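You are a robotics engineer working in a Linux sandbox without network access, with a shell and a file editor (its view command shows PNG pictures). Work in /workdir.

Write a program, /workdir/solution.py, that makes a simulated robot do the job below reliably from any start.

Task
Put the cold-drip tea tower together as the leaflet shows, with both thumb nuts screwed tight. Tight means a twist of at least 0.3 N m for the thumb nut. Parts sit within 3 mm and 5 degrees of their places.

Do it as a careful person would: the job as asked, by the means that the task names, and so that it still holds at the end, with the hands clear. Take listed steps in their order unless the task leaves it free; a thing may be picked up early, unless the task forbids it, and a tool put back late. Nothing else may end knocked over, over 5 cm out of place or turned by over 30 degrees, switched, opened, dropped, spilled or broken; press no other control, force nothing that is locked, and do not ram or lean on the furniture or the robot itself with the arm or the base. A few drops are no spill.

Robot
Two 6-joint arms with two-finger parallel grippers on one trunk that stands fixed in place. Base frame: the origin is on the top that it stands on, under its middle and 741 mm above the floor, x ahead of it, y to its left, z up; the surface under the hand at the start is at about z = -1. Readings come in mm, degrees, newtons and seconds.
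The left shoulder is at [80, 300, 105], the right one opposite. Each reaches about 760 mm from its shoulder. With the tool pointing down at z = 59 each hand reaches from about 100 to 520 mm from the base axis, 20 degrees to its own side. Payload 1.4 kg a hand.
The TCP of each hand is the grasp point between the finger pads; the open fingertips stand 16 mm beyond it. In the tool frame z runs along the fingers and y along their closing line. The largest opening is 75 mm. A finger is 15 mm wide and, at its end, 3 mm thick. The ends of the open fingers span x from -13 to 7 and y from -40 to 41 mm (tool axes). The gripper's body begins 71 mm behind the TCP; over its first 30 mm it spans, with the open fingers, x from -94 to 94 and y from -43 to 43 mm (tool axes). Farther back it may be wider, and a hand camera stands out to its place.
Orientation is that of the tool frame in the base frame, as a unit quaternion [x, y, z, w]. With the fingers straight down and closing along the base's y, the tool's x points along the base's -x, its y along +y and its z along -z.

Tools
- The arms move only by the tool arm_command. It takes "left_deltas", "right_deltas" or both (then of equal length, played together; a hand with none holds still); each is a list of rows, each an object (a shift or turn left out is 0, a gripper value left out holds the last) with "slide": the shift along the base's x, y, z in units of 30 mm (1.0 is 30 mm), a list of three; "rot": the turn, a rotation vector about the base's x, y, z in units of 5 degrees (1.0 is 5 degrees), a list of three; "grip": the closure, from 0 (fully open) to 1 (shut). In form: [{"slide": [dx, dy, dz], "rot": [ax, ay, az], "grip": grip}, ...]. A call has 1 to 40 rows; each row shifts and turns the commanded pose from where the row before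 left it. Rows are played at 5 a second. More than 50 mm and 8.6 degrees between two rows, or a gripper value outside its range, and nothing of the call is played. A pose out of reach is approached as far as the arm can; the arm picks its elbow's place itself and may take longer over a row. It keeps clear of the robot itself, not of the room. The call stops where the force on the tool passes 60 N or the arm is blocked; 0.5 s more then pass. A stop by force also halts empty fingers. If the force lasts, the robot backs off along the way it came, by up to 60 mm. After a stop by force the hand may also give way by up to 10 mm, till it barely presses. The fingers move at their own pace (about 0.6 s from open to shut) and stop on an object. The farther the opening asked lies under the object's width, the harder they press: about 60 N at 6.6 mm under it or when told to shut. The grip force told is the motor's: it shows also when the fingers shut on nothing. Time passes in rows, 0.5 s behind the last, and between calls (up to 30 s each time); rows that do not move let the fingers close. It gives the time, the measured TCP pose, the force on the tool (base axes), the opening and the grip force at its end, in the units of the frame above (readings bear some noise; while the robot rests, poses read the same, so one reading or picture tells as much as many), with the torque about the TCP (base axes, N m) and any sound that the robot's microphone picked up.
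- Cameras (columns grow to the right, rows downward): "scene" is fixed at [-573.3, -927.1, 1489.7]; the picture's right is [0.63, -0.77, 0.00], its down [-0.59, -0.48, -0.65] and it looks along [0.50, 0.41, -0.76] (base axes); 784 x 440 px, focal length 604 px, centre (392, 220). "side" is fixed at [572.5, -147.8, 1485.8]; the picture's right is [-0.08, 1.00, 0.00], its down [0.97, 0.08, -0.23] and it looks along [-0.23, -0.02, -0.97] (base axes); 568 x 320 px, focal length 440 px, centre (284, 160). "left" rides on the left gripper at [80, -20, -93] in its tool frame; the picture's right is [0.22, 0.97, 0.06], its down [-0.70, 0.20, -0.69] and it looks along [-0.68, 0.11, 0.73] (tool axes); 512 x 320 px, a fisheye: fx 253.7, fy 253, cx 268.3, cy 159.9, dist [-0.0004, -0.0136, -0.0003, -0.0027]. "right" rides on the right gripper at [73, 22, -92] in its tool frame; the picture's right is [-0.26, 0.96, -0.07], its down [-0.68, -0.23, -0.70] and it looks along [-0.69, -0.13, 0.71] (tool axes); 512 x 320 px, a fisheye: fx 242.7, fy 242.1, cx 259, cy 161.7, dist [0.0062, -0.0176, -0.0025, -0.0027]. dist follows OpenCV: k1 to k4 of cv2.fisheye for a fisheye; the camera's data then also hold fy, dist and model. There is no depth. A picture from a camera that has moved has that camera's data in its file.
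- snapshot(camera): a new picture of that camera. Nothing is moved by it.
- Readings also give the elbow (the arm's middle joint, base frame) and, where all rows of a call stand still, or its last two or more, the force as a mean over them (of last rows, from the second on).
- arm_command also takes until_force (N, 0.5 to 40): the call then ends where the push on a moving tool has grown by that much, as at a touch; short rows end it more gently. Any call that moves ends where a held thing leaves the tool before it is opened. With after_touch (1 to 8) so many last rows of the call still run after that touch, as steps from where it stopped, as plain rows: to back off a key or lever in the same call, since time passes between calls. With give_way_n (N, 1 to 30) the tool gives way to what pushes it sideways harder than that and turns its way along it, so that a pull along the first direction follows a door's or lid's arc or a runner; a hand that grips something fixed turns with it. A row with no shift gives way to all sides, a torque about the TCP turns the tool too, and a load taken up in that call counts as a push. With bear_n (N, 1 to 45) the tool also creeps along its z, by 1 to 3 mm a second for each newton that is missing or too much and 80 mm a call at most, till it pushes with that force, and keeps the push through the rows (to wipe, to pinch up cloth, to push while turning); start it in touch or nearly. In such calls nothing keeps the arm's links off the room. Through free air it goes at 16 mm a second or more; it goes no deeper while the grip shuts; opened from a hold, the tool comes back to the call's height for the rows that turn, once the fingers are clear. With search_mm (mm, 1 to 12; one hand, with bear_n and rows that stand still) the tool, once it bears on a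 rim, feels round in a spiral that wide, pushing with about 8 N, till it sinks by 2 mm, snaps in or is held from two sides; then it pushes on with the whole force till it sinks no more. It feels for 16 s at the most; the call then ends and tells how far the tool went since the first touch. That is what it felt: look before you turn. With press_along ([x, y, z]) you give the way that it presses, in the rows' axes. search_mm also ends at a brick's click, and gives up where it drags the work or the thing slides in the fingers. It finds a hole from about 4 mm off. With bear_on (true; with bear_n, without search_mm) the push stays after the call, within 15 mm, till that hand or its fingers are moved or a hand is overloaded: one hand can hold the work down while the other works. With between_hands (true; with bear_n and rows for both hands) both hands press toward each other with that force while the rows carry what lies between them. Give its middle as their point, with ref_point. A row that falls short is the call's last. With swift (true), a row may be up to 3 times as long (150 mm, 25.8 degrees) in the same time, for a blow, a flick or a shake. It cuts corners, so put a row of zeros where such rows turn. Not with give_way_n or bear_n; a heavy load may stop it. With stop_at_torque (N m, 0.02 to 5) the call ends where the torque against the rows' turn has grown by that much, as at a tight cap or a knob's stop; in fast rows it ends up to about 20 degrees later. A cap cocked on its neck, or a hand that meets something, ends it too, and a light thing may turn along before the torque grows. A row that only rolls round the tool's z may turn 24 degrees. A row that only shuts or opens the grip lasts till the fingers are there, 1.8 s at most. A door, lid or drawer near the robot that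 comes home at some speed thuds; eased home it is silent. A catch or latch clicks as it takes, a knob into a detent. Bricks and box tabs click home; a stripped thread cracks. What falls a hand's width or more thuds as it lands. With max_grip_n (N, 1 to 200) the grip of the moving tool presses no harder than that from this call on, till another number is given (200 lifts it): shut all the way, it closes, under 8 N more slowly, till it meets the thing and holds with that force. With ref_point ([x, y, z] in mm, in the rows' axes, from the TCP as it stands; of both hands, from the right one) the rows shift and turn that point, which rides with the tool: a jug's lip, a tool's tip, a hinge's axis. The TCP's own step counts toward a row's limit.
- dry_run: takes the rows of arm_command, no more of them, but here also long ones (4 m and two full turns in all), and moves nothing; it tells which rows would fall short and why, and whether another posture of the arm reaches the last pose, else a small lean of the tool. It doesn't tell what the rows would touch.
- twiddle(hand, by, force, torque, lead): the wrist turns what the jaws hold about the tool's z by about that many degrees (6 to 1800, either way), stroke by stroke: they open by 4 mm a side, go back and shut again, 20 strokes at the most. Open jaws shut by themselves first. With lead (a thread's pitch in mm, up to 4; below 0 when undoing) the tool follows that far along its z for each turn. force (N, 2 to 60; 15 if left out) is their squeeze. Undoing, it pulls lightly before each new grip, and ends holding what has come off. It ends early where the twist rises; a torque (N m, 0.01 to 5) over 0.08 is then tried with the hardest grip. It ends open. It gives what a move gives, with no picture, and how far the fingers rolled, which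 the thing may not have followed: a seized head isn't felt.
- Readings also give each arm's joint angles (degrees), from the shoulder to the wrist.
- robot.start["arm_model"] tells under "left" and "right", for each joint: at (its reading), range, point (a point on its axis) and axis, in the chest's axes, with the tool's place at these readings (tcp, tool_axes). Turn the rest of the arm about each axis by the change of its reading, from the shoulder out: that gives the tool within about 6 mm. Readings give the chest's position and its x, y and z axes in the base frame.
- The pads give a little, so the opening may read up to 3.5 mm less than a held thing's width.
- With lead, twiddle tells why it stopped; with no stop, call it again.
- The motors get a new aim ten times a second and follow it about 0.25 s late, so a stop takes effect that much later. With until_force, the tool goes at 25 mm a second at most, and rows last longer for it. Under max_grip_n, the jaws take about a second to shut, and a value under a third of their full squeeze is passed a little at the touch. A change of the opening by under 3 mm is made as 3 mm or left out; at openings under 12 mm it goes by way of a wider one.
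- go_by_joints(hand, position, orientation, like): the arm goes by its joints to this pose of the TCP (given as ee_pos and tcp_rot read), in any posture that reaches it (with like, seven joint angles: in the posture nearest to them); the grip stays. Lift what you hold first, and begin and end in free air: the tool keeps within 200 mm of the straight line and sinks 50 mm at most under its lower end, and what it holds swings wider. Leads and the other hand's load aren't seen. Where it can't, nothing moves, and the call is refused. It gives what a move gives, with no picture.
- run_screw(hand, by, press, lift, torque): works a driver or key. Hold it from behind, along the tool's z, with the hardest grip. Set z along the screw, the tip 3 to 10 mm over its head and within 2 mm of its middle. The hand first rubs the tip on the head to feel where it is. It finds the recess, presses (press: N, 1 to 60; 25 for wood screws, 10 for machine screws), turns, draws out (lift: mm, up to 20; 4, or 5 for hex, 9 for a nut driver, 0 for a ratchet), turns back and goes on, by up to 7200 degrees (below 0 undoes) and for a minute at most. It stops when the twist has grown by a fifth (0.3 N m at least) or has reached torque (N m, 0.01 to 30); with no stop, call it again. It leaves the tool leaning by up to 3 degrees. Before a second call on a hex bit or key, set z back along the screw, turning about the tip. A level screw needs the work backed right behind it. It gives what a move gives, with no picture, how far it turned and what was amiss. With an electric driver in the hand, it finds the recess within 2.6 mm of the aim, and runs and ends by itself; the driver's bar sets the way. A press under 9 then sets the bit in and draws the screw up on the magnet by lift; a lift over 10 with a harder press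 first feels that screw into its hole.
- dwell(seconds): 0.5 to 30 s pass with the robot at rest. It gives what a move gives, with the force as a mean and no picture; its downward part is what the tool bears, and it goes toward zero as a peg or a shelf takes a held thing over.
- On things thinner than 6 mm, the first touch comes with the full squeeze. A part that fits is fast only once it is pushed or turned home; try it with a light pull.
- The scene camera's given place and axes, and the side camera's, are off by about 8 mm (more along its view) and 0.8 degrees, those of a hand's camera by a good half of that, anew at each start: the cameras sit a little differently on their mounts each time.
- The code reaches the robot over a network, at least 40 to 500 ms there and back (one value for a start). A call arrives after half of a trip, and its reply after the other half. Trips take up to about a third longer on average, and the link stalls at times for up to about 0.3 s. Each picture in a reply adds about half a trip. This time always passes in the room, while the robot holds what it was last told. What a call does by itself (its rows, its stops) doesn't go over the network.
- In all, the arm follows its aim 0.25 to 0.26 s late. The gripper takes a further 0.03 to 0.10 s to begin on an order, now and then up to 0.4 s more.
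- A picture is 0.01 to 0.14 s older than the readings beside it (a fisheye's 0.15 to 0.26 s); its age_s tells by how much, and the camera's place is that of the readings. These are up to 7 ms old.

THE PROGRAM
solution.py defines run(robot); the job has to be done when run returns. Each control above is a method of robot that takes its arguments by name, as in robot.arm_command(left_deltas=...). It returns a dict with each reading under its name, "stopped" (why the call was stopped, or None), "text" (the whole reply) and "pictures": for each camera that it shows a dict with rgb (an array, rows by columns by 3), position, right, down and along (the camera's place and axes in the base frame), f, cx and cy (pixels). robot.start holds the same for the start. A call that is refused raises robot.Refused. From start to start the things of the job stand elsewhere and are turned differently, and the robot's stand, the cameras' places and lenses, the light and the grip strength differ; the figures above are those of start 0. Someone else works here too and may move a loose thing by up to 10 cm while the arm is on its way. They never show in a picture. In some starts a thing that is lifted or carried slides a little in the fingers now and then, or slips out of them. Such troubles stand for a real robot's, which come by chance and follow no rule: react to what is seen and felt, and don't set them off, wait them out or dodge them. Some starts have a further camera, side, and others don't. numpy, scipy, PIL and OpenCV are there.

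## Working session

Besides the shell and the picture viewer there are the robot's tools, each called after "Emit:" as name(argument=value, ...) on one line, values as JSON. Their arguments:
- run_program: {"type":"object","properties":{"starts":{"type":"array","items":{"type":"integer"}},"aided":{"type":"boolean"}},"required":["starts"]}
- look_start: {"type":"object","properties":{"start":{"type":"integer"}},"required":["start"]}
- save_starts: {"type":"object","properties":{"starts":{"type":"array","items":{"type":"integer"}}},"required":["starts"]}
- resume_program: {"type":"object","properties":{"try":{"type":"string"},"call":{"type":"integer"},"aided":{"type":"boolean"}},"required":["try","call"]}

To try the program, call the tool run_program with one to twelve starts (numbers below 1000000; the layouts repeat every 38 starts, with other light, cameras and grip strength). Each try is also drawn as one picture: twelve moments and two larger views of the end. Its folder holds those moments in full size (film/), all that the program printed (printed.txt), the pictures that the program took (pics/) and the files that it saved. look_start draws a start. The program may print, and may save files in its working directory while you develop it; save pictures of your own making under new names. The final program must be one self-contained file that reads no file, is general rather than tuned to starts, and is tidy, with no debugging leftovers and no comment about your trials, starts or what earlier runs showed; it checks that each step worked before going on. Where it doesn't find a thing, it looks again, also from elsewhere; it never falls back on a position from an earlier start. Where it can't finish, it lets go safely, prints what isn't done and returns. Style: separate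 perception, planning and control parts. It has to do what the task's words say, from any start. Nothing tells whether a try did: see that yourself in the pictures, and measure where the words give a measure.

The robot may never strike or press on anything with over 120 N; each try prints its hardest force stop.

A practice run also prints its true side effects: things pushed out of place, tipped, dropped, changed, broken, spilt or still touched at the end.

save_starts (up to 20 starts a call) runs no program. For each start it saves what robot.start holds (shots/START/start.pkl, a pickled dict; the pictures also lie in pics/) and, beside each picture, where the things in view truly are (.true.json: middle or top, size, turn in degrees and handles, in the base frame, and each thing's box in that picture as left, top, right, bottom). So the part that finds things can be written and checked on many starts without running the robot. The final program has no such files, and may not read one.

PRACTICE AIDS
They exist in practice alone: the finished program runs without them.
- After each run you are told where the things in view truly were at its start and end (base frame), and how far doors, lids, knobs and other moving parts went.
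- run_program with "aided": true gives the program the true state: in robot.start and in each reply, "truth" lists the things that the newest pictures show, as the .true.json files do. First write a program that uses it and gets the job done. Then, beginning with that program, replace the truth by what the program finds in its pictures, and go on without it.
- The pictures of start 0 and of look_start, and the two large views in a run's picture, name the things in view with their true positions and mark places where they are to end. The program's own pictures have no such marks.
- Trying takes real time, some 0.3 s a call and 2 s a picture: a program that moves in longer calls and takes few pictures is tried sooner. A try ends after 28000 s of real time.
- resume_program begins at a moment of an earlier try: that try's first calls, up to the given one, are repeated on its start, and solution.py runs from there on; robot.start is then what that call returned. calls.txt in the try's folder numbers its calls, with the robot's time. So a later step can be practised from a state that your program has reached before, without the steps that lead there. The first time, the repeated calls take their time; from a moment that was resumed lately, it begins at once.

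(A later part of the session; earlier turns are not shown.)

```bash
cd /workdir; cat src/v_job.py src/g_finding.py src/h_terrain.py; cat dev/h4.py dev/e3.py
```

```text
# =============================================================================
# The job
# =============================================================================

class Job:
    """Goes through the leaflet's steps, checks each, and tries again after trouble."""

    TRIES = 7

    def __init__(self, rig):
        self.rig, self.belief, self.scout = rig, rig.belief, Scout(rig)
        self.handler = Handler(rig, self.scout)
        self.to_do, self.begun, self.lost = list(STEPS), set(), {}

    def part_at(self, step):
        """The part that sits on a step's guide, if there is one."""
        site = site_of(step, self.belief)
        for part in self.belief.parts:
            x, _, z = (self.belief.local(part) - site.local)[:3, 3]
            if (part.carrier, part.kind) == (site.carrier, step.kind) and abs(x) < 30 and z > -30:
                return part
        return None

    def is_seated(self, step):
        local = self.belief.local(self.part_at(step))
        offset = (local - site_of(step, self.belief).local)[:3, 3]
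        return max(norm(offset[:2]), offset[2] - (step.kind == "nut")) < 3 and lean_of(local) < 5 * DEG

    def fit_part(self, step, variety):
        """Brings a part to a step's seat, by way of the table or with the tower pulled nearer if need be."""
        rig, site = self.rig, site_of(step, self.belief)
        for leg in range(10):
            parts = [part for part in self.belief.parts if part.kind == step.kind and part.carrier == TABLE]
            plan = rig.planner(variety).route(parts, site) or (leg % 3 < 2 and rig.planner(variety).fetch(parts))
            if plan:
                self.handler.pick(plan)
                self.handler.place(plan.hand, plan.site)
                if plan.site is site:
                    return
            elif rig.planner().can_grasp(parts):
                self.handler.drag_base(*rig.planner().drag())
            else:
                self.lose(parts[0])
                break
        raise Trouble(f"the {step.name} cannot be brought within reach")

    def check_seat(self, step, variety):
        """Takes a second look at a part that seems to sit badly, and sets it right if it does."""
        if not self.is_seated(step):
            self.scout.confirm(self.rig.nearest_hand(self.part_at(step)), self.part_at(step))
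        if not self.is_seated(step):
            plan = self.rig.planner(variety).direct([self.part_at(step)], site_of(step, self.belief))
            if np.isfinite(plan.cost):
                self.handler.reseat(plan)
        if not self.is_seated(step):
            raise Trouble(f"the {step.name} is not down on its seat")

    def run_down(self, step):
        stroke = self.rig.planner().free_stroke(step)
        if stroke and step not in self.begun:
            self.begun.add(step)
            self.rig.park(other_hand(stroke.hand))
            with Screwer(self.handler, self.part_at(step), stroke) as screwer:
                screwer.run_down()

    def tighten(self, step, variety):
        for _ in range(4):
            plan = self.rig.planner(variety).braced_stroke(step)
            if plan:
                self.handler.take_post(plan[0], 30)
                try:
                    with Screwer(self.handler, self.part_at(step), plan[1]) as screwer:
                        return screwer.tighten()
                finally:
                    self.handler.leave_post(plan[0])
            self.handler.drag_base(*self.rig.planner().drag())
        raise Trouble(f"the {step.name} cannot be reached for turning")

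    def lose(self, part):
        if part.located:
            self.lost[part], part.carrier = self.rig.frame(part), None

    def free_hands(self):
        """Puts down what the hands hold and takes them clear."""
        rig = self.rig
        for hand in HANDS:
            part = rig.held(hand)
            if part and rig.arms[hand].gap > 1:
                self.handler.set_down(hand)
            elif part:
                self.lose(part)
        for hand in HANDS:
            rig.withdraw(hand)

    def recover(self, trouble):
        if isinstance(trouble, Gone):
            self.lose(trouble.part)
        self.free_hands()
        for part, last_seen in list(self.lost.items()):
            self.scout.find_again(part, last_seen)
            del self.lost[part]

    def carry_out(self, step):
        trouble = None
        for attempt in range(self.TRIES):
            try:
                if trouble:
                    self.recover(trouble)
                if not self.part_at(step):
                    self.fit_part(step, max(attempt - 1, 0))
                self.check_seat(step, attempt)
                if step.kind == "nut":
                    self.run_down(step)
                    self.tighten(step, attempt)
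                return
            except Lost:
                raise
            except Trouble as error:
                trouble = error
                print(f"{step.name}: {error}")
        raise trouble

    def assemble(self):
        while self.to_do:
            self.carry_out(self.to_do[0])
            del self.to_do[0]

    def wind_up(self):
        """Leaves the hands empty and clear, and tells what is not done."""
        parking = [functools.partial(self.rig.park, hand) for hand in HANDS]
        for action in [self.free_hands] * bool(self.to_do) + parking:
            try:
                action()
            except Trouble as error:
                print(f"While clearing the hands: {error}")
        print("Not done: " + ", ".join(step.name for step in self.to_do) if self.to_do else "The tower is complete.")


def run(robot):
    job = Job(Rig(robot))
    try:
        job.scout.survey()
        job.assemble()
    except Trouble as error:
        print(f"Giving up: {error}")
    finally:
        job.wind_up()


# =============================================================================
# Perception: finding parts on the table
# =============================================================================

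def grid(low, high, step):
    """Points (x, y, 0) in rows along x."""
    x, y = np.meshgrid(*(np.arange(a, b + step / 2, step) for a, b in zip(low, high)))
    return np.dstack([x, y, 0 * x])


CELL = 4.0
CELLS = grid((-80, -900), (800, 900), CELL)
ARM_PLATES = foot_distance(CELLS) < 0
BOARD_SPOTS = grid((-45, -9), (45, 9), 18).reshape(-1, 3) + 10 * EZ


def at_cells(image, points):
    """The values that a map of the table has under some points."""
    return sample(np.asarray(image, np.float32), (points - CELLS[0, 0])[..., :2] / CELL)


def view_quality(rays):
    """How well a spot on the table shows at the end of a ray from a camera."""
    distance = norm(rays)
    return np.minimum(300 / distance, 1.3) ** 2 * np.clip(-2 * rays[..., 2] / distance, 0, 1)


def hand_tint(belief, view):
    """The colour of the brighter half of the hand in a picture."""
    pixels = grid((0, 0), view.lens.size, 4)[..., :2]
    hand = ~past_the_hand(view.lens, belief.mount(view.hand), view.gaps[view.hand], view.lens.rays(pixels))
    tints = sample(view.picture.tints(), pixels[ndimage.binary_erosion(hand & view.lens.shows(pixels), iterations=3)])
    return tuple(np.median(tints[tints[:, 0] >= np.median(tints[:, 0])], 0))


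def top_view(belief, view):
    """For each cell of the table: how bare it looks, how well it is in view, and whether no part hides it."""
    camera = view.camera(belief)
    if view.table is None:
        pixels = grid((0, 0), view.lens.size, 4)[..., :2]
        rays = view.lens.rays(pixels)
        depth = (camera[2, 3] - belief.level) / np.maximum(-rays @ camera[2, :3], 0.1)
        free = view.unblocked(belief, rays * depth[..., None])
        view.table = view.picture.bareness(view.lens.grey, pixels[free]), np.float32(free)
    (bare, free), open_sight = view.table, np.ones_like(view.table[1])
    for part, (frame, scale) in view.poses(belief, belief.parts).items():
        for corners in (apply(frame, scale * hull) for hull in part.shape.hulls):
            if corners[:, 2].min() > 0:
                cv2.fillConvexPoly(open_sight, cv2.convexHull(np.int32(view.lens.project(corners) / 4 + 0.5)), 0)
    spots = CELLS + (belief.level + 8) * EZ
    pixels = view.lens.project(apply(inverse(camera), spots))
    shown = (sample(free, pixels / 4) > 0.99) & ~ARM_PLATES
    return sample(bare, pixels), shown * view_quality(spots - camera[:3, 3]), sample(open_sight, pixels / 4) > 0.99


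def beside_parts(belief, parts, points):
    """The level distance from points on the table to the nearest of some parts that stand on it."""
    flat, best = points.reshape(-1, 3) * [1, 1, 0], np.full(points.shape[:-1], 999.0)
    for part in parts:
        frame = belief.frame(part)
        local = apply(inverse(frame), flat + (frame[2, 3] + 4) * EZ) / belief.scale
        best = np.minimum(best, belief.scale * part.shape.distance(local).reshape(best.shape))
    return best


class Finder:
    """Looks for parts in a set of views: first as blots on the bare table, then by their edges."""

    WITHIN_REACH = (np.abs(CELLS[..., 1]) < 760) & (np.abs(CELLS[..., 0] - 370) < 370)
    PROPPED = np.array([0, 0, 3, 4 * DEG, 4 * DEG, 0])

    def __init__(self, tracker, views, region=True):
        self.tracker, self.belief, self.views = tracker, tracker.belief, views
        self.region = region & self.WITHIN_REACH
        for view in views:
            if view.table is None:
                view.lens.hand_tints.add(hand_tint(self.belief, view))
        looks, self.qualities, open_sight = np.swapaxes([top_view(self.belief, view) for view in views], 0, 1)
        self.cover = (self.qualities * open_sight).sum(0)
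        self.bare = (looks * self.qualities * open_sight).sum(0) / (self.cover + 1e-6)
        self.apart = beside_parts(self.belief, [p for p in self.belief.parts if p.carrier == TABLE], CELLS)

    def blot_scores(self, inside, around):
        """How much the table is covered under one mask and bare under another, about each cell."""
        known, means = (self.cover > 0.08) & (self.apart > 3), []
        for mask, otherwise in ((inside, 1.3), (around, 0.5)):
            total, share = (cv2.filter2D(np.float32(image), -1, mask / mask.sum())
                            for image in (known * self.bare, known))
            means.append((total + 0.4 * (1 - share) * otherwise) / (0.4 + 0.6 * share))
        inner, outer = means
        return np.maximum(1 - inner / (outer + 0.01), 0) ** 2 * np.minimum(outer, 1) ** 4 * (self.apart > 8)

    def peaks(self, scores, yaws, most):
        best, which = blur(np.max(scores, 0), 1.2), np.argmax(scores, 0)
        cells = np.argwhere((best == ndimage.maximum_filter(best, 13)) & (best > 0.03) & self.region)
        return [upright(CELLS[cell], yaws[which[cell]])
                for cell in sorted(map(tuple, cells), key=lambda cell: -best[cell])[:most]]

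    def guesses(self, kind):
        """Poses, in the table's frame, at which a kind of part might stand."""
        shape, scale = SHAPES[kind], self.belief.scale
        window = grid((-140, -140), (140, 140), CELL) / scale
        if shape.radius > 50:
            yaws, rim = np.arange(0, 180, 4) * DEG, 14 if kind == "base" else 6
            away = [shape.distance(apply(upright(4 * EZ, -yaw), window)).T for yaw in yaws]
            return self.peaks([self.blot_scores(d <= 0, (d > rim) & (d < rim + 14)) for d in away], yaws, 6)
        away = norm(window)
        frames = self.peaks([self.blot_scores(away < r, (away > 1.7 * r) & (away < 1.7 * r + 14))
                             for r in (12, 17, 22)], [0, 0, 0], 11)
        for board in self.belief.parts:
            if (board.kind, kind) == ("board", "sleeve"):
                frames += list(self.belief.local(board) @ pose(BOARD_SPOTS * scale))
        return frames

    def fallen_guesses(self, kind, spots):
        """Poses at which a kind of part might lie on its side."""
        headings = upright((0, 0, 0), np.arange(0, 180 if kind == "sleeve" else 360, 30) * DEG)
        return [spot @ heading @ rest for rest in fallen_poses(kind, self.belief.scale)
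                for spot in spots for heading in headings]

    def try_at(self, part, local, doubt=1.0, most_views=3):
        """Fits a part near a pose in the views that show it best, and tells how well it fits."""
        belief = self.belief
        spots = local[:3, 3] + part.shape.radius * grid((-0.6, -0.6), (0.6, 0.6), 0.3)
        quality = np.array([at_cells(each, spots).mean() for each in self.qualities])
        wide, matches = part is belief.base, [Match(0, 25)]
        belief.put(part, TABLE, shifted(local, belief.level * EZ),
                   on_table(12 if wide else 5, 4 * DEG * (part.shape.radius > 50)))
        if has_fallen(local):
            belief.loosen(part, self.PROPPED + doubt * on_table(12, 10 * DEG), apply(local, part.shape.middle))
        for i in np.argsort(-quality)[:min((quality > 0.03).sum(), 8 if wide else most_views)]:
            belief.arm_moved(self.views[i].hand, np.inf)
            self.tracker.fit(self.views[i], [part])
            matches.append(self.views[i].match(part))
            if Match.pooled(matches[1:]).share < 0.36 and matches[-1].missed:
                break
        return Match.pooled(matches)

    def locate(self, parts, fallen=False):
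        """Tries each kind at each guess, and shares out the sites so that the parts fit best."""
        record, sites, gains = self.belief.saved(), [], collections.defaultdict(float)
        for part in {part.kind: part for part in parts}.values():
            spots = self.guesses(part.kind)
            for guess in spots + self.fallen_guesses(part.kind, spots * fallen):
                gain = (self.try_at(part, guess).share - 0.62) * (1 if part.kind in ("nut", "lid") else 2)
                local = self.belief.local(part)
                self.belief.restore(record)
                if gain > 0:
                    same = [any(norm((local - other)[:2, 3]) < 16 for other in site.values()) for site in sites]
                    site = (same + [True]).index(True)
                    sites += [{}] * (site == len(sites))
                    if gain > gains[part.kind, site]:
                        gains[part.kind, site], sites[site][part.kind] = gain, local
        table = np.array([[gains[part.kind, site] for site in range(len(sites))] for part in parts])
        for i, site in zip(*linear_sum_assignment(table.reshape(len(parts), len(sites)), maximize=True)):
            if table[i, site] > 0:
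                self.try_at(parts[i], sites[site][parts[i].kind], 0.2)

    def reconsider(self, part):
        """Chooses anew among all the ways in which a part can rest at its place."""
        belief, record, fits = self.belief, self.belief.saved(), []
        spot = pose(apply(belief.local(part), part.shape.middle * belief.scale) * [1, 1, 0])
        for guess in [spot] + self.fallen_guesses(part.kind, [spot]):
            match, local = self.try_at(part, guess, 0.7, 6), belief.local(part)
            fits.append((match.length * (match.share - 0.45 - 0.4 * abs(lean_of(local) - lean_of(guess))), local))
            belief.restore(record)
        self.try_at(part, max(fits, key=lambda fit: fit[0])[1], 0.2, 6)


# =============================================================================
# Perception: where other things may stand
# =============================================================================

ROBOT_GROUND = (ARM_PLATES | (CELLS[..., 0] < 20) | (norm(CELLS) < 90)
                | np.any([norm(CELLS - Kinematics(hand).foot) < 115 for hand in HANDS], 0))


def depth_in(region):
    """How far each cell lies inside a region."""
    return CELL * ndimage.distance_transform_edt(region) if not region.all() else np.full(region.shape, 999.0)


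class Heap:
    """A region of the table in which things may stand: up to one height at its rim, another inside."""

    SLOPE = 2.2

    def __init__(self, region, rim, top):
        region = region & ~ROBOT_GROUND
        self.side, self.rim, self.top = np.float32(depth_in(~region) - depth_in(region)), rim, top

    def distance(self, points):
        side, z = at_cells(self.side, points), points[..., 2]
        return np.max([side, (z - self.rim + self.SLOPE * side) / np.hypot(1, self.SLOPE), z - self.top], 0)


def unknown_room():
    return Heap(True, 260, 295)


def measured_room(finder, least_radius):
    """Whatever covers the table and is neither a part nor narrower than a disc of some radius."""
    covered = ((finder.bare < 0.4) | (finder.cover < 0.05)) & (finder.apart > 12) & ~ROBOT_GROUND
    cores = depth_in(covered) > least_radius
    return Heap(covered & (depth_in(~cores) < 1.5 * least_radius), 150, 295)

import pickle,os,traceback
np.set_printoptions(precision=1,suppress=True,linewidth=200,floatmode='fixed')
def say(*a): open('notes.txt','a').write(' '.join(str(x) for x in a)+'\n')
_print=print
def print(*a): say('PRINT',*a); _print(*a)
class Spy:
    def __init__(s,r): s.r=r; s.start=r.start; s.Refused=r.Refused; s.log=[('start',{},r.start)]; s.last=r.start; s.truth=r.start.get('truth',[])
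    def __getattr__(s,name):
        def f(**k):
            o=getattr(s.r,name)(**k); c=dict(o); c['pictures']={}; c['real']=time.time()
            if name=='snapshot':
                os.makedirs('rgb',exist_ok=True); h=k['camera']; cv2.imwrite('rgb/%04d.png'%len(s.log),o['pictures'][h]['rgb'][...,::-1]); c['pictures'][h]={**o['pictures'][h],'rgb':os.path.abspath('rgb/%04d.png'%len(s.log))}
            s.log.append((name,k,c)); s.truth=o.get('truth',s.truth)
            if 'time' in o: s.last=o
            if o.get('stopped') or 'out of reach' in o['text'] or 'sound' in o['text'] or 'heard' in o['text']: say('  !!',len(s.log)-1,name,[l[:150] for l in o['text'].split('\n') if not l.startswith(('left_','right_','chest','time')) and 'joints allow' not in l])
            return o
        return f
def tcmp(rig,part):
    F=rig.frame(part); c=apply(F,(0,0,part.shape.height*rig.belief.scale/2)); T=[t for t in rig.robot.truth if KIND.get(t['name'])==part.kind]
    if not T: return ''
    t=min(T,key=lambda t:norm(np.array(t['centre'])-c)); return 'err%s%s'%(c-t['centre'],' tilt%s'%t['tilt'] if t.get('tilt') else '')
def placings(b): return [(p.kind,b.kit.index(p.carrier) if isinstance(p.carrier,Part) else p.carrier,p.local) for p in b.kit]
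_look=Rig.look
def look(s,hand,*a,**k):
    v=_look(s,hand,*a,**k); n=len(s.robot.log)-1; b=s.belief
    s.robot.log[-1][2]['rec']=dict(hand=hand,joints=v.joints,gaps=v.gaps,state=b.state.copy(),parts=placings(b),matches=[tuple(v.match(p)) for p in b.kit]); txt=''
    for p in b.parts:
        if p.carrier in HANDS or (a and p in a[0]):
            R=inverse(s.frame(b.base))@s.frame(p) if b.base.located else pose(); m=v.match(p)
            txt+=' | %s %d%%/%d %s lean %.1f %s'%(p.kind,100*m.share,m.length,R[:3,3]/b.scale,lean_of(R)/DEG,tcmp(s,p))
    if v.match(b.base).length: txt+=' | base %d%% %s'%(100*v.match(b.base).share,tcmp(s,b.base))
    say('  look',n,hand[0],'t%.0f gap%.1f'%(s.robot.last['time'],s.arms[hand].gap),np.array(s.arms[hand].reply[hand+'_wrist_force']),txt)
    return v
Rig.look=look
_send=Arm.send
def send(s,*a,**k):
    c=s.command; r=_send(s,*a,**k); s.robot.log[-1][2].update(cmd=c,lag=s.lag); return r
Arm.send=send
def checkpoint(rig,tag,**more):
    r=rig.robot; b=rig.belief
    d=dict(n=len(r.log)-1,state=b.state,cov=b.covariance,parts=placings(b),more=more,
           arms={h:{k:getattr(a,k) for k in('command','read_joints','slack','lag')} for h,a in rig.arms.items()},heaps={k:h.__dict__ for k,h in rig.heaps.items() if isinstance(k,str)})
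    pickle.dump(d,open('ck_%s.pkl'%tag,'wb')); say('CHECKPOINT',tag,d['n'])
def restore_belief(b,d):
    for p,(k,c,l) in zip(b.kit,d['parts']): p.carrier=b.kit[c] if isinstance(c,int) else c; p.local=l
    b.state,b.covariance=d['state'],d['cov']; H={}
    for k,v in d['heaps'].items(): H[k]=Heap.__new__(Heap); H[k].__dict__.update(v)
    return H
def resume(robot,run,tag):
    d=pickle.load(open('/workdir/runs/%s/ck_%s.pkl'%(run,tag),'rb')); L=pickle.load(open('/workdir/runs/%s/log.pkl'%run,'rb'))[:d['n']+1]
    robot.start=L[0][2]; robot.log=L; rig=Rig(robot); rig.heaps=restore_belief(rig.belief,d); rig.finger_looks=dict.fromkeys(HANDS,0)
    robot.last=[o for _,_,o in L if 'left_ee_pos' in o][-1]; robot.truth=[o.get('truth',[]) for _,_,o in L][-1]
    for h in HANDS: rig.arms[h].__dict__.update(d['arms'][h]); rig.arms[h].reply=robot.last
    return rig,d['more']
_run=run
def run(robot):
    spy=Spy(robot); t0=time.time()
    try: main(spy)
    except Exception: say(traceback.format_exc()); _print(traceback.format_exc()[-400:])
    finally:
        pickle.dump(spy.log,open('log.pkl','wb')); import resource; say('real',time.time()-t0,'MB',resource.getrusage(0).ru_maxrss//1024)
_co=Job.carry_out
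def carry_out(s,step): checkpoint(s.rig,str(STEPS.index(step))); say('STEP',step.name,'t%.0f'%s.rig.robot.last['time'],'cpu%.0f'%time.process_time()); _co(s,step)
Job.carry_out=carry_out
_pk=Handler.pick
def pick(s,p): say('pick',p.hand,'tilt %.0f cost %.1f'%(-np.arcsin(p.grasp[2,0])/DEG,p.cost),'to table' if p.site.carrier==TABLE else ''); _pk(s,p)
Handler.pick=pick
def tn(r):
    N=[t for t in r.truth if t['name']=='thumb nut' and t['centre'][2]>150]; B=[t for t in r.truth if 'base' in t['name']]
    return ' '.join('%d'%((t['yaw']-B[0]['yaw'])%360) for t in N) if B else ''
for nm in ('turn_freely','turn_with_feeling'):
    def w(s,f=getattr(Screwer,nm),nm=nm):
        n=len(s.twists); r=f(s); say('  ',nm,r,'h%.1f gap%.1f'%(s.belief.local(s.nut)[2,3]-UPPER_DECK*s.belief.scale,s.arm.gap),' '.join('%d'%(100*t) for t in s.twists[n:] or [s.arm.twist]),'|',tn(s.rig.robot)); return r
    setattr(Screwer,nm,w)
RESUME=None
def main(robot):
    if not RESUME: return _run(robot)
    rig,_=resume(robot,*RESUME); job=Job(rig); job.to_do=STEPS[int(RESUME[1]):][:NSTEPS]
    try: job.assemble()
    finally: job.wind_up()
NSTEPS=11
```

```bash
cd /workdir; for s in 52 54 55 58 61; do echo "=== $s"; grep -n "PRINT\|STEP\|!!" runs/028_start$s/notes.txt | cut -c1-220 | grep -B3 -A1 PRINT | head -40; done; cat dev/n.sh
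```

```text
=== 52
88:STEP second sleeve t412 cpu75
103:STEP upper shelf t463 cpu80
115:STEP first thumb nut t506 cpu82
153:PRINT first thumb nut: the fingers did not close properly on the nut
169:  !! 416 arm_command ['stopped in row 3 (right hand): the torque grew by the amount asked; the commanded pose is now the measured one']
--
240:  !! 628 arm_command ['stopped in row 6 (left hand): the torque grew by the amount asked; the commanded pose is now the measured one']
247:STEP tall beaker t1175 cpu112
259:STEP lid t1225 cpu117
270:PRINT The tower is complete.
=== 54
235:  !! 599 arm_command ['stopped in row 13 (left hand): the torque grew by the amount asked; the commanded pose is now the measured one']
242:STEP tall beaker t1293 cpu114
245:  !! 622 arm_command ["stopped in row 5 (left hand): the force on the tool changed by as much as was asked; the commanded pose now lies on the row's line, as far along as th"]
246:PRINT tall beaker: the hand met something near the tall beaker
249:  !! 628 arm_command ["stopped in row 6 (left hand): the force on the tool changed by as much as was asked; the commanded pose now lies on the row's line, as far along as th"]
250:PRINT tall beaker: the hand met something near the tall beaker
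267:STEP lid t1409 cpu124
278:PRINT The tower is complete.
=== 55
77:STEP first sleeve t405 cpu70
91:STEP second sleeve t459 cpu75
105:STEP upper shelf t515 cpu82
118:PRINT upper shelf: a move is out of the right arm's reach
132:STEP first thumb nut t640 cpu96
--
259:  !! 651 arm_command ['stopped in row 9 (left hand): the torque grew by the amount asked; the commanded pose is now the measured one']
266:STEP tall beaker t1371 cpu134
279:STEP lid t1428 cpu139
290:PRINT The tower is complete.
=== 58
133:STEP first thumb nut t690 cpu89
218:  !! 590 arm_command ['stopped in row 5 (left hand): the torque grew by the amount asked; the commanded pose is now the measured one']
225:STEP second thumb nut t1184 cpu104
264:PRINT second thumb nut: the nut does not go in
359:  !! 1004 arm_command ['stopped in row 7 (right hand): the torque grew by the amount asked; the commanded pose is now the measured one']
366:STEP tall beaker t1930 cpu168
379:STEP lid t1991 cpu173
389:PRINT The tower is complete.
=== 61
99:STEP second sleeve t502 cpu93
116:STEP upper shelf t574 cpu108
129:STEP first thumb nut t625 cpu111
173:PRINT first thumb nut: the base is not where it was
178:PRINT first thumb nut: the base is not where it was
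184:PRINT first thumb nut: the base is not where it was
198:  !! 483 arm_command ['stopped in row 8 (right hand): the torque grew by the amount asked; the commanded pose is now the measured one']
--
253:  !! 635 arm_command ['stopped in row 14 (left hand): the torque grew by the amount asked; the commanded pose is now the measured one']
260:STEP tall beaker t1358 cpu174
272:STEP lid t1402 cpu177
282:PRINT The tower is complete.
#!/bin/bash
# n.sh RUN FROM TO
awk -v a=$2 -v b=$3 '/^  look|^  !!/{n=$2} n>=a && n<=b' /workdir/runs/$1/notes.txt | grep -v "^  survey\|CHECKPOINT\|^  File\|^    \|^Trace" | sed 's/in base//; s/  */ /g' | cut -c1-${4:-170}
```

```bash
cd /workdir; f(){ sed -n "$2,$3p" runs/028_start$1/notes.txt | sed 's/  */ /g' | cut -c1-190; }; echo == 52; f 52 146 160; echo == 54; f 54 242 256; echo == 55; f 55 105 131; echo == 61; f 61 166 192
```

```text
== 52
 turn_freely True h2.5 gap24.8 11 | 183
 look 340 r t688 gap40.8 [-1.5 -0.3 1.0] | base 31% err[1.6 0.4 0.3]
 turn_freely True h2.1 gap26.5 6 | 64
 look 348 r t702 gap40.5 [-9.0 -4.6 -5.2] | base 46% err[0.9 0.6 0.3]
 turn_freely True h1.7 gap24.8 5 | 318
 look 357 r t716 gap40.8 [-9.1 -4.6 -4.8] | base 38% err[1.3 0.5 0.3]
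 look 365 r t726 gap40.5 [-6.6 -2.1 -3.1] | base 33% err[1.7 0.2 0.3]
PRINT first thumb nut: the fingers did not close properly on the nut
 look 369 l t740 gap38.1 [ 0.3 -0.2 1.9] | base 110%/426 [0.0 0.0 0.0] lean 0.0 err[0.9 0.5 0.3] | base 110% err[0.9 0.5 0.3]
 look 371 l t743 gap38.1 [4.9 3.3 0.7] | base 106%/285 [0.0 0.0 0.0] lean 0.0 err[0.7 0.5 0.4] | base 106% err[0.7 0.5 0.4]
 look 373 l t745 gap38.1 [ 1.3 0.9 -1.0] | base 100%/160 [0.0 0.0 0.0] lean 0.0 err[0.7 0.4 0.5] | base 100% err[0.7 0.4 0.5]
 look 377 r t755 gap40.5 [ 0.2 -1.1 1.2] | base 32% err[0.2 1.0 0.5]
 look 379 r t758 gap40.5 [ 0.0 0.3 -0.2] | base 34% err[0.4 0.5 0.5]
 turn_freely True h1.2 gap26.5 8 | 202
 look 388 r t771 gap40.5 [-6.2 -3.2 -3.1] | base 28% err[0.3 0.8 0.5]
== 54
STEP tall beaker t1293 cpu114
pick left tilt 45 cost 1.3 
 look 620 l t1315 gap74.2 [-2.8 6.4 -2.4] | tall beaker 143%/220 [ 37.2 -233.6 -0.2] lean 0.2 err[ 1.8 -0.9 -0.8]
 !! 622 arm_command ["stopped in row 5 (left hand): the force on the tool changed by as much as was asked; the commanded pose now lies on the row's line, as far along as th"]
PRINT tall beaker: the hand met something near the tall beaker
pick left tilt 45 cost 1.3 
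 look 626 l t1325 gap74.2 [ -2.8 9.7 -10.5] | tall beaker 140%/236 [ 36.3 -234.2 -0.2] lean 0.2 err[ 1.0 -1.5 -0.8]
 !! 628 arm_command ["stopped in row 6 (left hand): the force on the tool changed by as much as was asked; the commanded pose now lies on the row's line, as far along as th"]
PRINT tall beaker: the hand met something near the tall beaker
pick right tilt 35 cost 1.4 
 look 633 r t1348 gap74.2 [2.6 1.5 2.9] | tall beaker 143%/221 [ 37.0 -234.2 -0.2] lean 0.2 err[ 1.7 -1.4 -0.8]
 look 636 r t1352 gap74.2 [0.3 2.3 2.3] | tall beaker 119%/628 [ 36.8 -234.5 -0.2] lean 0.2 err[ 1.6 -1.8 -0.8]
 look 638 r t1356 gap74.2 [-0.6 1.5 2.3] | tall beaker 109%/688 [ 36.9 -234.9 -0.1] lean 0.2 err[ 1.7 -2.1 -0.7]
 look 642 r t1363 gap52.5 [-0.4 0.6 -4.6] | tall beaker 124%/635 [ 34.9 -235.5 92.3] lean 0.3 err[ 0.7 -1.5 0.5]
 look 644 r t1371 gap52.5 [-0.5 0.7 1.5] | tall beaker 119%/633 [-11.2 8.7 246.8] lean 0.4 err[ 0.7 -2.0 -0.1] tilt1
== 55
STEP upper shelf t515 cpu82
pick right tilt 30 cost 2.7 
 look 240 r t524 gap35.5 [-4.3 -3.6 -2.5] | shelf 102%/710 [188.4 34.5 0.0] lean 0.0 err[1.0 0.8 0.3] | base 116% err[1.5 0.2 0.8]
 look 243 r t529 gap35.5 [ 0.8 -2.5 1.4] | shelf 99%/795 [188.4 33.8 -0.2] lean 0.0 err[1.1 0.8 0.3] | base 109% err[1.4 0.2 0.8]
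 look 245 r t532 gap35.5 [ 0.0 -1.0 2.4] | shelf 88%/703 [188.4 33.6 -0.2] lean 0.1 err[1.1 0.7 0.3] | base 92% err[1.4 0.1 0.8]
 look 249 r t538 gap21.0 [-0.7 0.6 -4.6] | shelf 93%/768 [187.8 32.4 84.3] lean 0.5 err[2.5 0.3 0.5]
 look 251 r t545 gap21.0 [0.4 0.7 3.4] | shelf 90%/770 [ -1.6 1.2 247.2] lean 0.5 err[1.4 0.2 0.9] tilt1 | base 78% err[1.3 0.0 0.8]
 look 254 r t548 gap21.0 [0.4 1.9 2.9] | shelf 93%/770 [ 0.1 -0.1 243.0] lean 0.2 err[1.4 0.1 0.6] | base 68% err[1.3 0.0 0.8]
 look 256 r t552 gap21.0 [0.8 1.8 2.3] | shelf 91%/771 [ -0.2 -0.4 231.5] lean 0.1 err[ 1.7 -0.2 0.9] | base 65% err[1.2 0.0 0.8]
 look 258 r t556 gap21.0 [-3.5 -3.2 15.2] | shelf 85%/716 [ 0.5 -1.5 217.8] lean 5.1 err[ 3.1 2.1 -0.3] tilt6 | base 55% err[1.9 1.8 0.8]
 look 260 r t559 gap21.0 [-2.0 -4.6 3.7] | shelf 90%/712 [ 0.3 -0.7 218.5] lean 5.1 err[0.9 0.5 0.6] tilt5 | base 74% err[1.4 0.6 0.8]
 look 262 r t562 gap21.0 [-5.2 -5.9 20.5] | shelf 90%/735 [ 0.6 -1.6 217.5] lean 5.1 err[ 2.2 2.3 -0.6] tilt5 | base 81% err[2.0 1.9 0.7]
 look 264 r t564 gap21.0 [-1.9 -3.8 11.6] | shelf 93%/725 [ 0.3 -1.0 218.2] lean 4.7 err[1.8 1.2 0.0] tilt5 | base 87% err[2.0 1.2 0.6]
PRINT upper shelf: a move is out of the right arm's reach
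 look 270 r t589 gap30.9 [-0.1 -0.9 -1.6] | shelf 102%/781 [-287.6 84.6 -0.2] lean 0.1 err[1.4 1.0 0.3]
pick right tilt 30 cost 2.3 
 look 273 r t593 gap34.9 [-0.8 -0.4 -2.9] | shelf 101%/725 [-288.1 85.0 -0.2] lean 0.1 err[1.1 0.4 0.3]
 look 276 r t597 gap34.9 [1.1 0.4 1.2] | shelf 93%/789 [-288.8 85.8 -0.2] lean 0.1 err[ 0.3 -0.4 0.3]
 look 278 r t599 gap34.9 [1.6 1.1 1.7] | shelf 92%/733 [-288.9 85.9 -0.2] lean 0.0 err[ 0.2 -0.6 0.3]
 look 285 r t608 gap21.2 [ 0.7 1.4 -2.4] | shelf 90%/761 [-289.6 86.5 83.2] lean 0.9 err[0.8 0.7 0.5] tilt1
 look 288 r t620 gap21.0 [1.5 0.2 1.2] | shelf 93%/779 [ -1.0 43.5 247.0] lean 0.1 err[ 1.6 -0.2 0.5] | base 89% err[0.6 0.2 0.6]
 look 291 r t626 gap21.0 [-2.1 -0.9 -4.7] | shelf 92%/779 [ 0.3 0.7 241.8] lean 0.2 err[1.1 0.4 0.1] | base 80% err[0.8 0.3 0.6]
 look 293 r t628 gap21.0 [-3.2 -0.4 -3.2] | shelf 89%/779 [ 0.3 0.1 242.3] lean 0.2 err[0.8 0.6 0.7] | base 82% err[0.9 0.2 0.6]
 look 295 r t631 gap21.0 [2.7 2.6 3.0] | shelf 89%/779 [ 0.0 -0.0 233.2] lean 0.2 err[1.1 0.2 0.4] tilt1 | base 75% err[ 1.0 -0.0 0.7]
 look 297 r t635 gap21.0 [1.1 1.3 5.3] | shelf 88%/691 [ 0.2 -0.8 212.1] lean 0.7 err[ 1.5 0.4 -0.2] | base 59% err[ 0.8 -0.1 0.7]
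 look 300 r t640 gap30.0 [-2.1 0.4 -4.6] | shelf 88%/793 [ -0.4 -0.8 212.1] lean 0.4 err[ 1.1 -0.2 0.9] | base 67% err[ 1.2 -0.1 0.7]
CHECKPOINT 7 300
== 61
 look 399 r t830 gap39.6 [-3.6 3.3 -3.0] 
 turn_freely True h0.9 gap24.1 5 | 219
 look 405 r t841 gap40.1 [-4.0 2.6 -3.8] 
 turn_freely True h0.5 gap25.4 4 | 102
 look 412 r t851 gap39.4 [ 0.4 -5.5 -3.6] 
 look 416 l t865 gap37.3 [ 0.8 -0.7 1.8] | base 61%/194 [0.0 0.0 0.0] lean 0.0 err[ 0.4 0.5 -0.9] | base 61% err[ 0.4 0.5 -0.9]
 look 418 l t868 gap37.3 [-2.4 2.2 0.9] | base 44%/197 [0.0 0.0 0.0] lean 0.0 err[ 0.7 -0.2 -0.9] | base 44% err[ 0.7 -0.2 -0.9]
PRINT first thumb nut: the base is not where it was
 look 421 l t877 gap37.3 [ 0.1 -3.0 1.7] 
 look 423 l t880 gap37.3 [-4.4 -1.7 -1.7] 
 look 426 r t892 gap39.4 [-1.7 1.0 1.1] 
 look 430 l t907 gap37.3 [ 2.0 -1.7 -2.2] | base 43%/167 [0.0 0.0 0.0] lean 0.0 err[-0.0 0.1 -0.7] | base 43% err[-0.0 0.1 -0.7]
PRINT first thumb nut: the base is not where it was
 look 433 l t920 gap37.3 [0.2 0.6 2.2] 
 look 435 l t928 gap37.3 [-3.1 -0.2 -4.3] 
 look 438 r t940 gap39.4 [-1.9 0.8 -0.8] 
 look 442 l t956 gap37.3 [0.6 1.2 2.7] | base 57%/193 [0.0 0.0 0.0] lean 0.0 err[ 0.2 0.3 -0.7] | base 57% err[ 0.2 0.3 -0.7]
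 look 444 l t959 gap37.3 [-2.8 1.4 0.6] | base 43%/207 [0.0 0.0 0.0] lean 0.0 err[ 0.7 -0.2 -0.7] | base 43% err[ 0.7 -0.2 -0.7]
PRINT first thumb nut: the base is not where it was
 look 448 l t974 gap37.3 [ 0.0 -0.1 -0.3] 
 look 450 l t978 gap37.3 [-1.3 1.2 -3.8] 
 look 453 r t989 gap39.4 [ 0.6 -2.4 0.9] 
 look 455 r t993 gap39.4 [-0.9 2.9 -2.8] 
 look 459 l t1008 gap37.3 [ 3.0 -0.2 0.5] | base 53%/209 [0.0 0.0 0.0] lean 0.0 err[ 0.2 0.1 -0.7] | base 53% err[ 0.2 0.1 -0.7]
 look 461 l t1011 gap37.3 [-3.3 1.8 -0.1] | base 46%/193 [0.0 0.0 0.0] lean 0.0 err[ 0.3 -0.3 -0.7] | base 46% err[ 0.3 -0.3 -0.7]
 look 463 l t1014 gap37.3 [-3.7 2.9 -0.3] | base 48%/214 [0.0 0.0 0.0] lean 0.0 err[ 0.8 -0.6 -0.8] | base 48% err[ 0.8 -0.6 -0.8]
 look 467 r t1023 gap39.4 [-1.0 -0.9 0.5] | base 86% err[ 0.8 -1.1 -0.7]
```

```bash
cd /workdir; f(){ sed -n "$2,$3p" runs/028_start$1/notes.txt | sed 's/  */ /g' | cut -c1-170; }; echo == 58; f 58 225 290
```

```text
== 58
STEP second thumb nut t1184 cpu104
pick left tilt 35 cost 4.7 to table
 look 616 l t1200 gap48.2 [-5.6 -1.3 -1.4] | nut 116%/199 [-305.1 -115.0 -0.3] lean 0.1 err[ 1.0 1.4 -0.4]
 look 619 l t1205 gap48.2 [-1.5 0.2 2.7] | nut 93%/228 [-304.9 -115.1 -0.3] lean 0.1 err[ 0.8 1.5 -0.5]
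 look 621 l t1208 gap48.2 [-5.1 -0.6 0.8] | nut 83%/238 [-304.7 -114.6 -0.3] lean 0.1 err[ 0.6 1.0 -0.5]
 look 624 l t1214 gap25.2 [-3.8 -1.1 -4.4] | nut 104%/158 [-303.8 -116.3 83.9] lean 0.6 err[ 0.6 1.9 -0.1] tilt1
 look 626 l t1225 gap25.2 [-0.4 1.8 -1.8] | nut 100%/161 [-17.5 143.0 34.5] lean 0.3 err[ 0.5 0.8 -0.4] tilt1 | base 102% err[ 1.0 1.5 -0.2]
 look 628 l t1228 gap25.2 [-0.4 -0.7 2.1] | nut 97%/161 [-17.9 144.0 5.3] lean 0.2 err[0.7 0.8 0.4] tilt1 | base 105% err[ 1.0 1.4 -0.2]
 look 630 l t1231 gap25.2 [-1.5 0.3 2.8] | nut 82%/162 [-19.0 144.6 0.9] lean 0.7 err[ 0.7 1.3 -0.1] tilt1 | base 104% err[ 0.9 1.4 -0.2]
 look 633 l t1237 gap42.1 [-0.3 -0.2 -3.2] | nut 115%/238 [-19.3 144.0 0.5] lean 0.1 err[ 0.9 1.8 -0.4] | base 104% err[ 0.8 1.4 -0.2]
pick right tilt 45 cost 2.6 
 look 637 r t1251 gap48.4 [0.2 0.6 0.9] | nut 115%/173 [-19.1 144.0 0.5] lean 0.1 err[ 0.7 1.8 -0.4] | base 106% err[ 0.9 1.4 -0.2]
 look 640 r t1256 gap48.4 [-2.7 -4.4 -0.1] | nut 108%/207 [-19.0 144.2 0.5] lean 0.0 err[ 0.7 1.6 -0.4] | base 104% err[ 1.0 1.4 -0.2]
 look 642 r t1259 gap48.4 [-1.2 -1.5 2.3] | nut 100%/194 [-19.1 144.2 0.6] lean 0.1 err[ 0.7 1.7 -0.4] | base 103% err[ 1.0 1.4 -0.2]
 look 645 r t1265 gap25.2 [-0.3 -0.2 -4.5] | nut 96%/127 [-19.0 145.8 83.5] lean 1.0 err[ 0.7 0.1 -0.3] tilt1 | base 107% err[ 1.0 1.4 -0.2]
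 look 647 r t1273 gap25.2 [0.9 4.5 3.3] | nut 80%/118 [ 75.6 4.5 242.5] lean 0.8 err[1.2 0.4 0.0] tilt1 | base 84% err[ 1.1 1.5 -0.1]
 look 651 r t1278 gap25.2 [0.1 5.3 1.7] | nut 79%/119 [ 74.5 -0.2 241.3] lean 0.2 err[ 0.4 0.1 -0.1] tilt1 | base 88% err[ 1.1 1.5 -0.1]
 look 653 r t1281 gap25.2 [0.4 4.3 3.3] | nut 85%/119 [ 74.0 -2.9 238.7] lean 1.5 err[1.0 0.2 0.3] tilt1 | base 96% err[ 1.1 1.9 -0.0]
 look 656 r t1284 gap25.2 [-0.7 -0.4 -2.1] | nut 79%/119 [ 74.6 0.2 241.4] lean 0.5 err[ 0.3 -0.5 0.1] tilt1 | base 86% err[ 1.0 1.9 -0.0]
 look 658 r t1288 gap25.2 [0.7 7.4 6.7] | nut 90%/119 [ 74.0 -4.6 238.7] lean 1.7 err[ 1.1 -0.2 0.4] tilt1 | base 99% err[ 1.1 1.9 -0.0]
 look 660 r t1290 gap25.2 [-1.6 -7.5 -6.6] | nut 86%/119 [ 73.6 0.4 241.8] lean 0.3 err[ 0.7 -0.9 0.5] tilt1 | base 85% err[ 1.3 1.8 -0.0]
 look 662 r t1294 gap25.2 [0.4 6.8 8.2] | nut 94%/110 [ 72.5 -6.8 238.7] lean 1.5 err[ 1.2 -0.2 0.4] tilt1 | base 92% err[ 1.5 1.8 -0.0]
 look 668 r t1300 gap25.2 [ 1.4 10.2 5.5] | nut 75%/119 [ 75.7 -2.2 248.1] lean 0.9 err[ 0.4 -0.6 0.8] tilt1 | base 87% err[1.2 1.8 0.0]
 look 674 r t1307 gap25.2 [-0.8 -0.2 -1.0] | nut 78%/119 [ 76.5 1.1 239.1] lean 0.6 err[ 0.8 -0.5 0.8] tilt1 | base 101% err[1.4 1.8 0.0]
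 look 679 r t1313 gap25.2 [0.5 4.4 0.8] | nut 83%/119 [ 76.2 0.5 241.3] lean 0.3 err[ 1.1 -1.1 0.0] tilt1 | base 97% err[1.4 1.8 0.0]
 look 681 r t1317 gap25.2 [1.4 6.8 5.8] | nut 91%/119 [ 75.4 -5.2 238.7] lean 1.3 err[ 1.2 -0.8 0.4] tilt1 | base 100% err[1.6 1.7 0.0]
 look 684 r t1320 gap25.2 [-1.4 -7.0 -6.4] | nut 86%/119 [ 74.3 -1.2 242.8] lean 0.1 err[ 1.0 -0.4 0.6] tilt1 | base 86% err[1.3 1.9 0.0]
 look 690 r t1326 gap25.2 [-0.5 2.5 1.1] | nut 74%/119 [ 74.2 -0.8 240.1] lean 0.5 err[ 1.0 -0.7 0.9] tilt1 | base 95% err[1.3 1.9 0.1]
 look 696 r t1332 gap25.0 [-1.3 -7.4 -6.4] | nut 83%/113 [ 74.4 -3.9 252.3] lean 1.6 err[ 0.9 -1.1 0.1] tilt2 | base 81% err[1.3 1.9 0.1]
 look 702 r t1339 gap25.0 [-1.9 -8.1 -6.6] | nut 80%/113 [ 74.4 -2.3 248.2] lean 0.9 err[ 0.8 -0.5 -0.0] tilt1 | base 81% err[1.3 1.9 0.1]
 look 704 r t1342 gap25.0 [0.5 4.2 2.8] | nut 93%/113 [ 74.9 -2.0 241.5] lean 0.1 err[ 0.4 -0.6 0.3] tilt1 | base 99% err[1.3 1.9 0.1]
 look 706 r t1345 gap25.0 [0.7 4.6 5.3] | nut 85%/104 [ 74.2 -6.5 238.7] lean 1.5 err[ 1.4 -0.4 0.5] tilt2 | base 99% err[1.4 1.9 0.1]
 look 712 r t1352 gap25.0 [-0.8 1.0 -2.3] | nut 85%/113 [ 73.3 1.5 243.6] lean 0.2 err[ 0.9 -1.3 0.4] tilt1 | base 83% err[1.3 1.9 0.1]
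 look 718 r t1358 gap25.0 [1.0 6.1 3.7] | nut 73%/113 [ 74.8 2.4 238.7] lean 0.7 err[ 0.4 -0.9 0.5] tilt1 | base 100% err[1.4 1.9 0.1]
 look 724 r t1364 gap25.0 [-1.0 -7.4 -6.4] | nut 80%/113 [ 73.8 0.8 244.2] lean 0.3 err[ 0.5 -1.5 -0.0] tilt1 | base 86% err[1.4 1.9 0.1]
 look 730 r t1371 gap25.0 [1.4 8.9 4.7] | nut 90%/113 [ 74.6 0.8 243.2] lean 0.2 err[ 0.7 -0.6 -0.0] tilt1 | base 91% err[1.4 1.8 0.1]
 look 732 r t1373 gap25.0 [1.9 8.1 5.8] | nut 86%/113 [ 74.8 2.0 242.4] lean 0.2 err[ 0.5 -0.7 0.2] tilt1 | base 90% err[1.4 1.9 0.1]
 look 734 r t1376 gap25.0 [1.7 7.2 8.0] | nut 84%/113 [ 74.2 -2.3 238.6] lean 1.3 err[ 1.3 -0.6 0.4] tilt1 | base 99% err[1.5 2.0 0.1]
 look 736 r t1379 gap25.0 [-2.4 -8.4 -7.4] | nut 74%/113 [ 74.1 -2.5 247.4] lean 0.7 err[ 1.3 -0.5 0.2] tilt1 | base 93% err[1.3 1.9 0.1]
PRINT second thumb nut: the nut does not go in
 look 741 r t1396 gap42.1 [-2.3 0.8 -3.3] | nut 106%/228 [-104.1 363.6 1.5] lean 0.2 err[ 0.9 1.4 -0.4] | base 96% err[1.3 1.8 0.1]
 look 743 r t1404 gap42.1 [1.3 0.8 0.4] 
 look 745 r t1409 gap42.1 [-1.8 -2.2 -0.2] 
 look 747 r t1414 gap42.1 [-2.4 -0.4 -1.7] 
 look 749 r t1418 gap42.1 [2.7 3.3 1.9] | base 108% err[1.1 1.9 0.2]
 look 751 r t1423 gap42.1 [0.4 1.3 1.0] | base 100% err[1.2 1.9 0.2]
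 look 753 r t1427 gap42.1 [-4.1 -2.4 -1.4] | base 93% err[1.1 1.9 0.2]
pick right tilt 45 cost 2.6 
 look 756 r t1457 gap48.1 [2.5 1.0 1.4] | nut 120%/171 [-103.9 363.8 1.4] lean 0.2 err[ 0.7 1.3 -0.4] | base 97% err[1.3 1.9 0.2]
 look 759 r t1462 gap48.1 [ 0.5 -1.0 1.4] | nut 108%/209 [-103.9 363.5 1.4] lean 0.2 err[ 0.7 1.5 -0.4] | base 91% err[1.2 1.9 0.3]
 look 761 r t1465 gap48.1 [-2.2 -1.8 0.6] | nut 99%/202 [-103.9 364.5 1.4] lean 0.2 err[ 0.7 0.7 -0.4] | base 99% err[1.2 1.9 0.3]
 look 766 r t1473 gap25.4 [ 0.1 -0.2 -2.4] | nut 95%/119 [-102.1 366.1 85.5] lean 0.8 err[-0.1 0.8 -0.2] | base 99% err[1.2 1.9 0.3]
 look 768 r t1481 gap25.4 [1.2 3.2 3.7] | nut 62%/120 [ 73.5 1.1 243.4] lean 0.6 err[0.7 0.1 0.4] tilt1 | base 82% err[1.2 1.8 0.3]
 look 772 r t1486 gap25.4 [ 0.3 1.5 -0.7] | nut 71%/114 [ 74.3 0.3 240.6] lean 0.5 err[0.8 0.8 0.7] | base 87% err[1.1 1.8 0.3]
 look 778 r t1492 gap25.4 [-1.5 -5.0 -5.4] | nut 70%/114 [ 74.7 0.1 240.6] lean 0.3 err[1.3 0.1 0.7] | base 88% err[1.1 1.8 0.3]
 look 780 r t1496 gap25.4 [2.8 8.9 7.1] | nut 74%/114 [ 75.2 1.8 232.4] lean 0.2 err[0.7 0.6 0.5] | base 100% err[1.0 2.0 0.3]
 look 783 r t1503 gap42.3 [-0.4 4.8 4.5] | nut 74%/167 [ 74.6 0.0 232.1] lean 0.6 err[1.4 1.9 0.2] | base 107% err[1.1 1.7 0.3]
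 look 786 r t1509 gap42.3 [-2.1 -3.9 -1.6] | base 58% err[1.1 2.8 0.3]
 look 788 r t1512 gap42.3 [6.2 8.4 5.1] | base 38% err[0.7 2.2 0.4]
 turn_freely True h7.8 gap25.0 9 | 140 2
 look 795 r t1524 gap41.0 [-5.4 -7.0 -4.4] 
 turn_freely True h7.7 gap27.0 14 | 140 295
 look 803 r t1535 gap41.0 [-5.3 -7.7 -4.5] 
 turn_freely True h7.4 gap25.0 12 | 140 227
 look 808 r t1545 gap41.0 [-6.0 -7.5 -5.6] 
 turn_freely True h7.1 gap27.0 11 | 140 160
```

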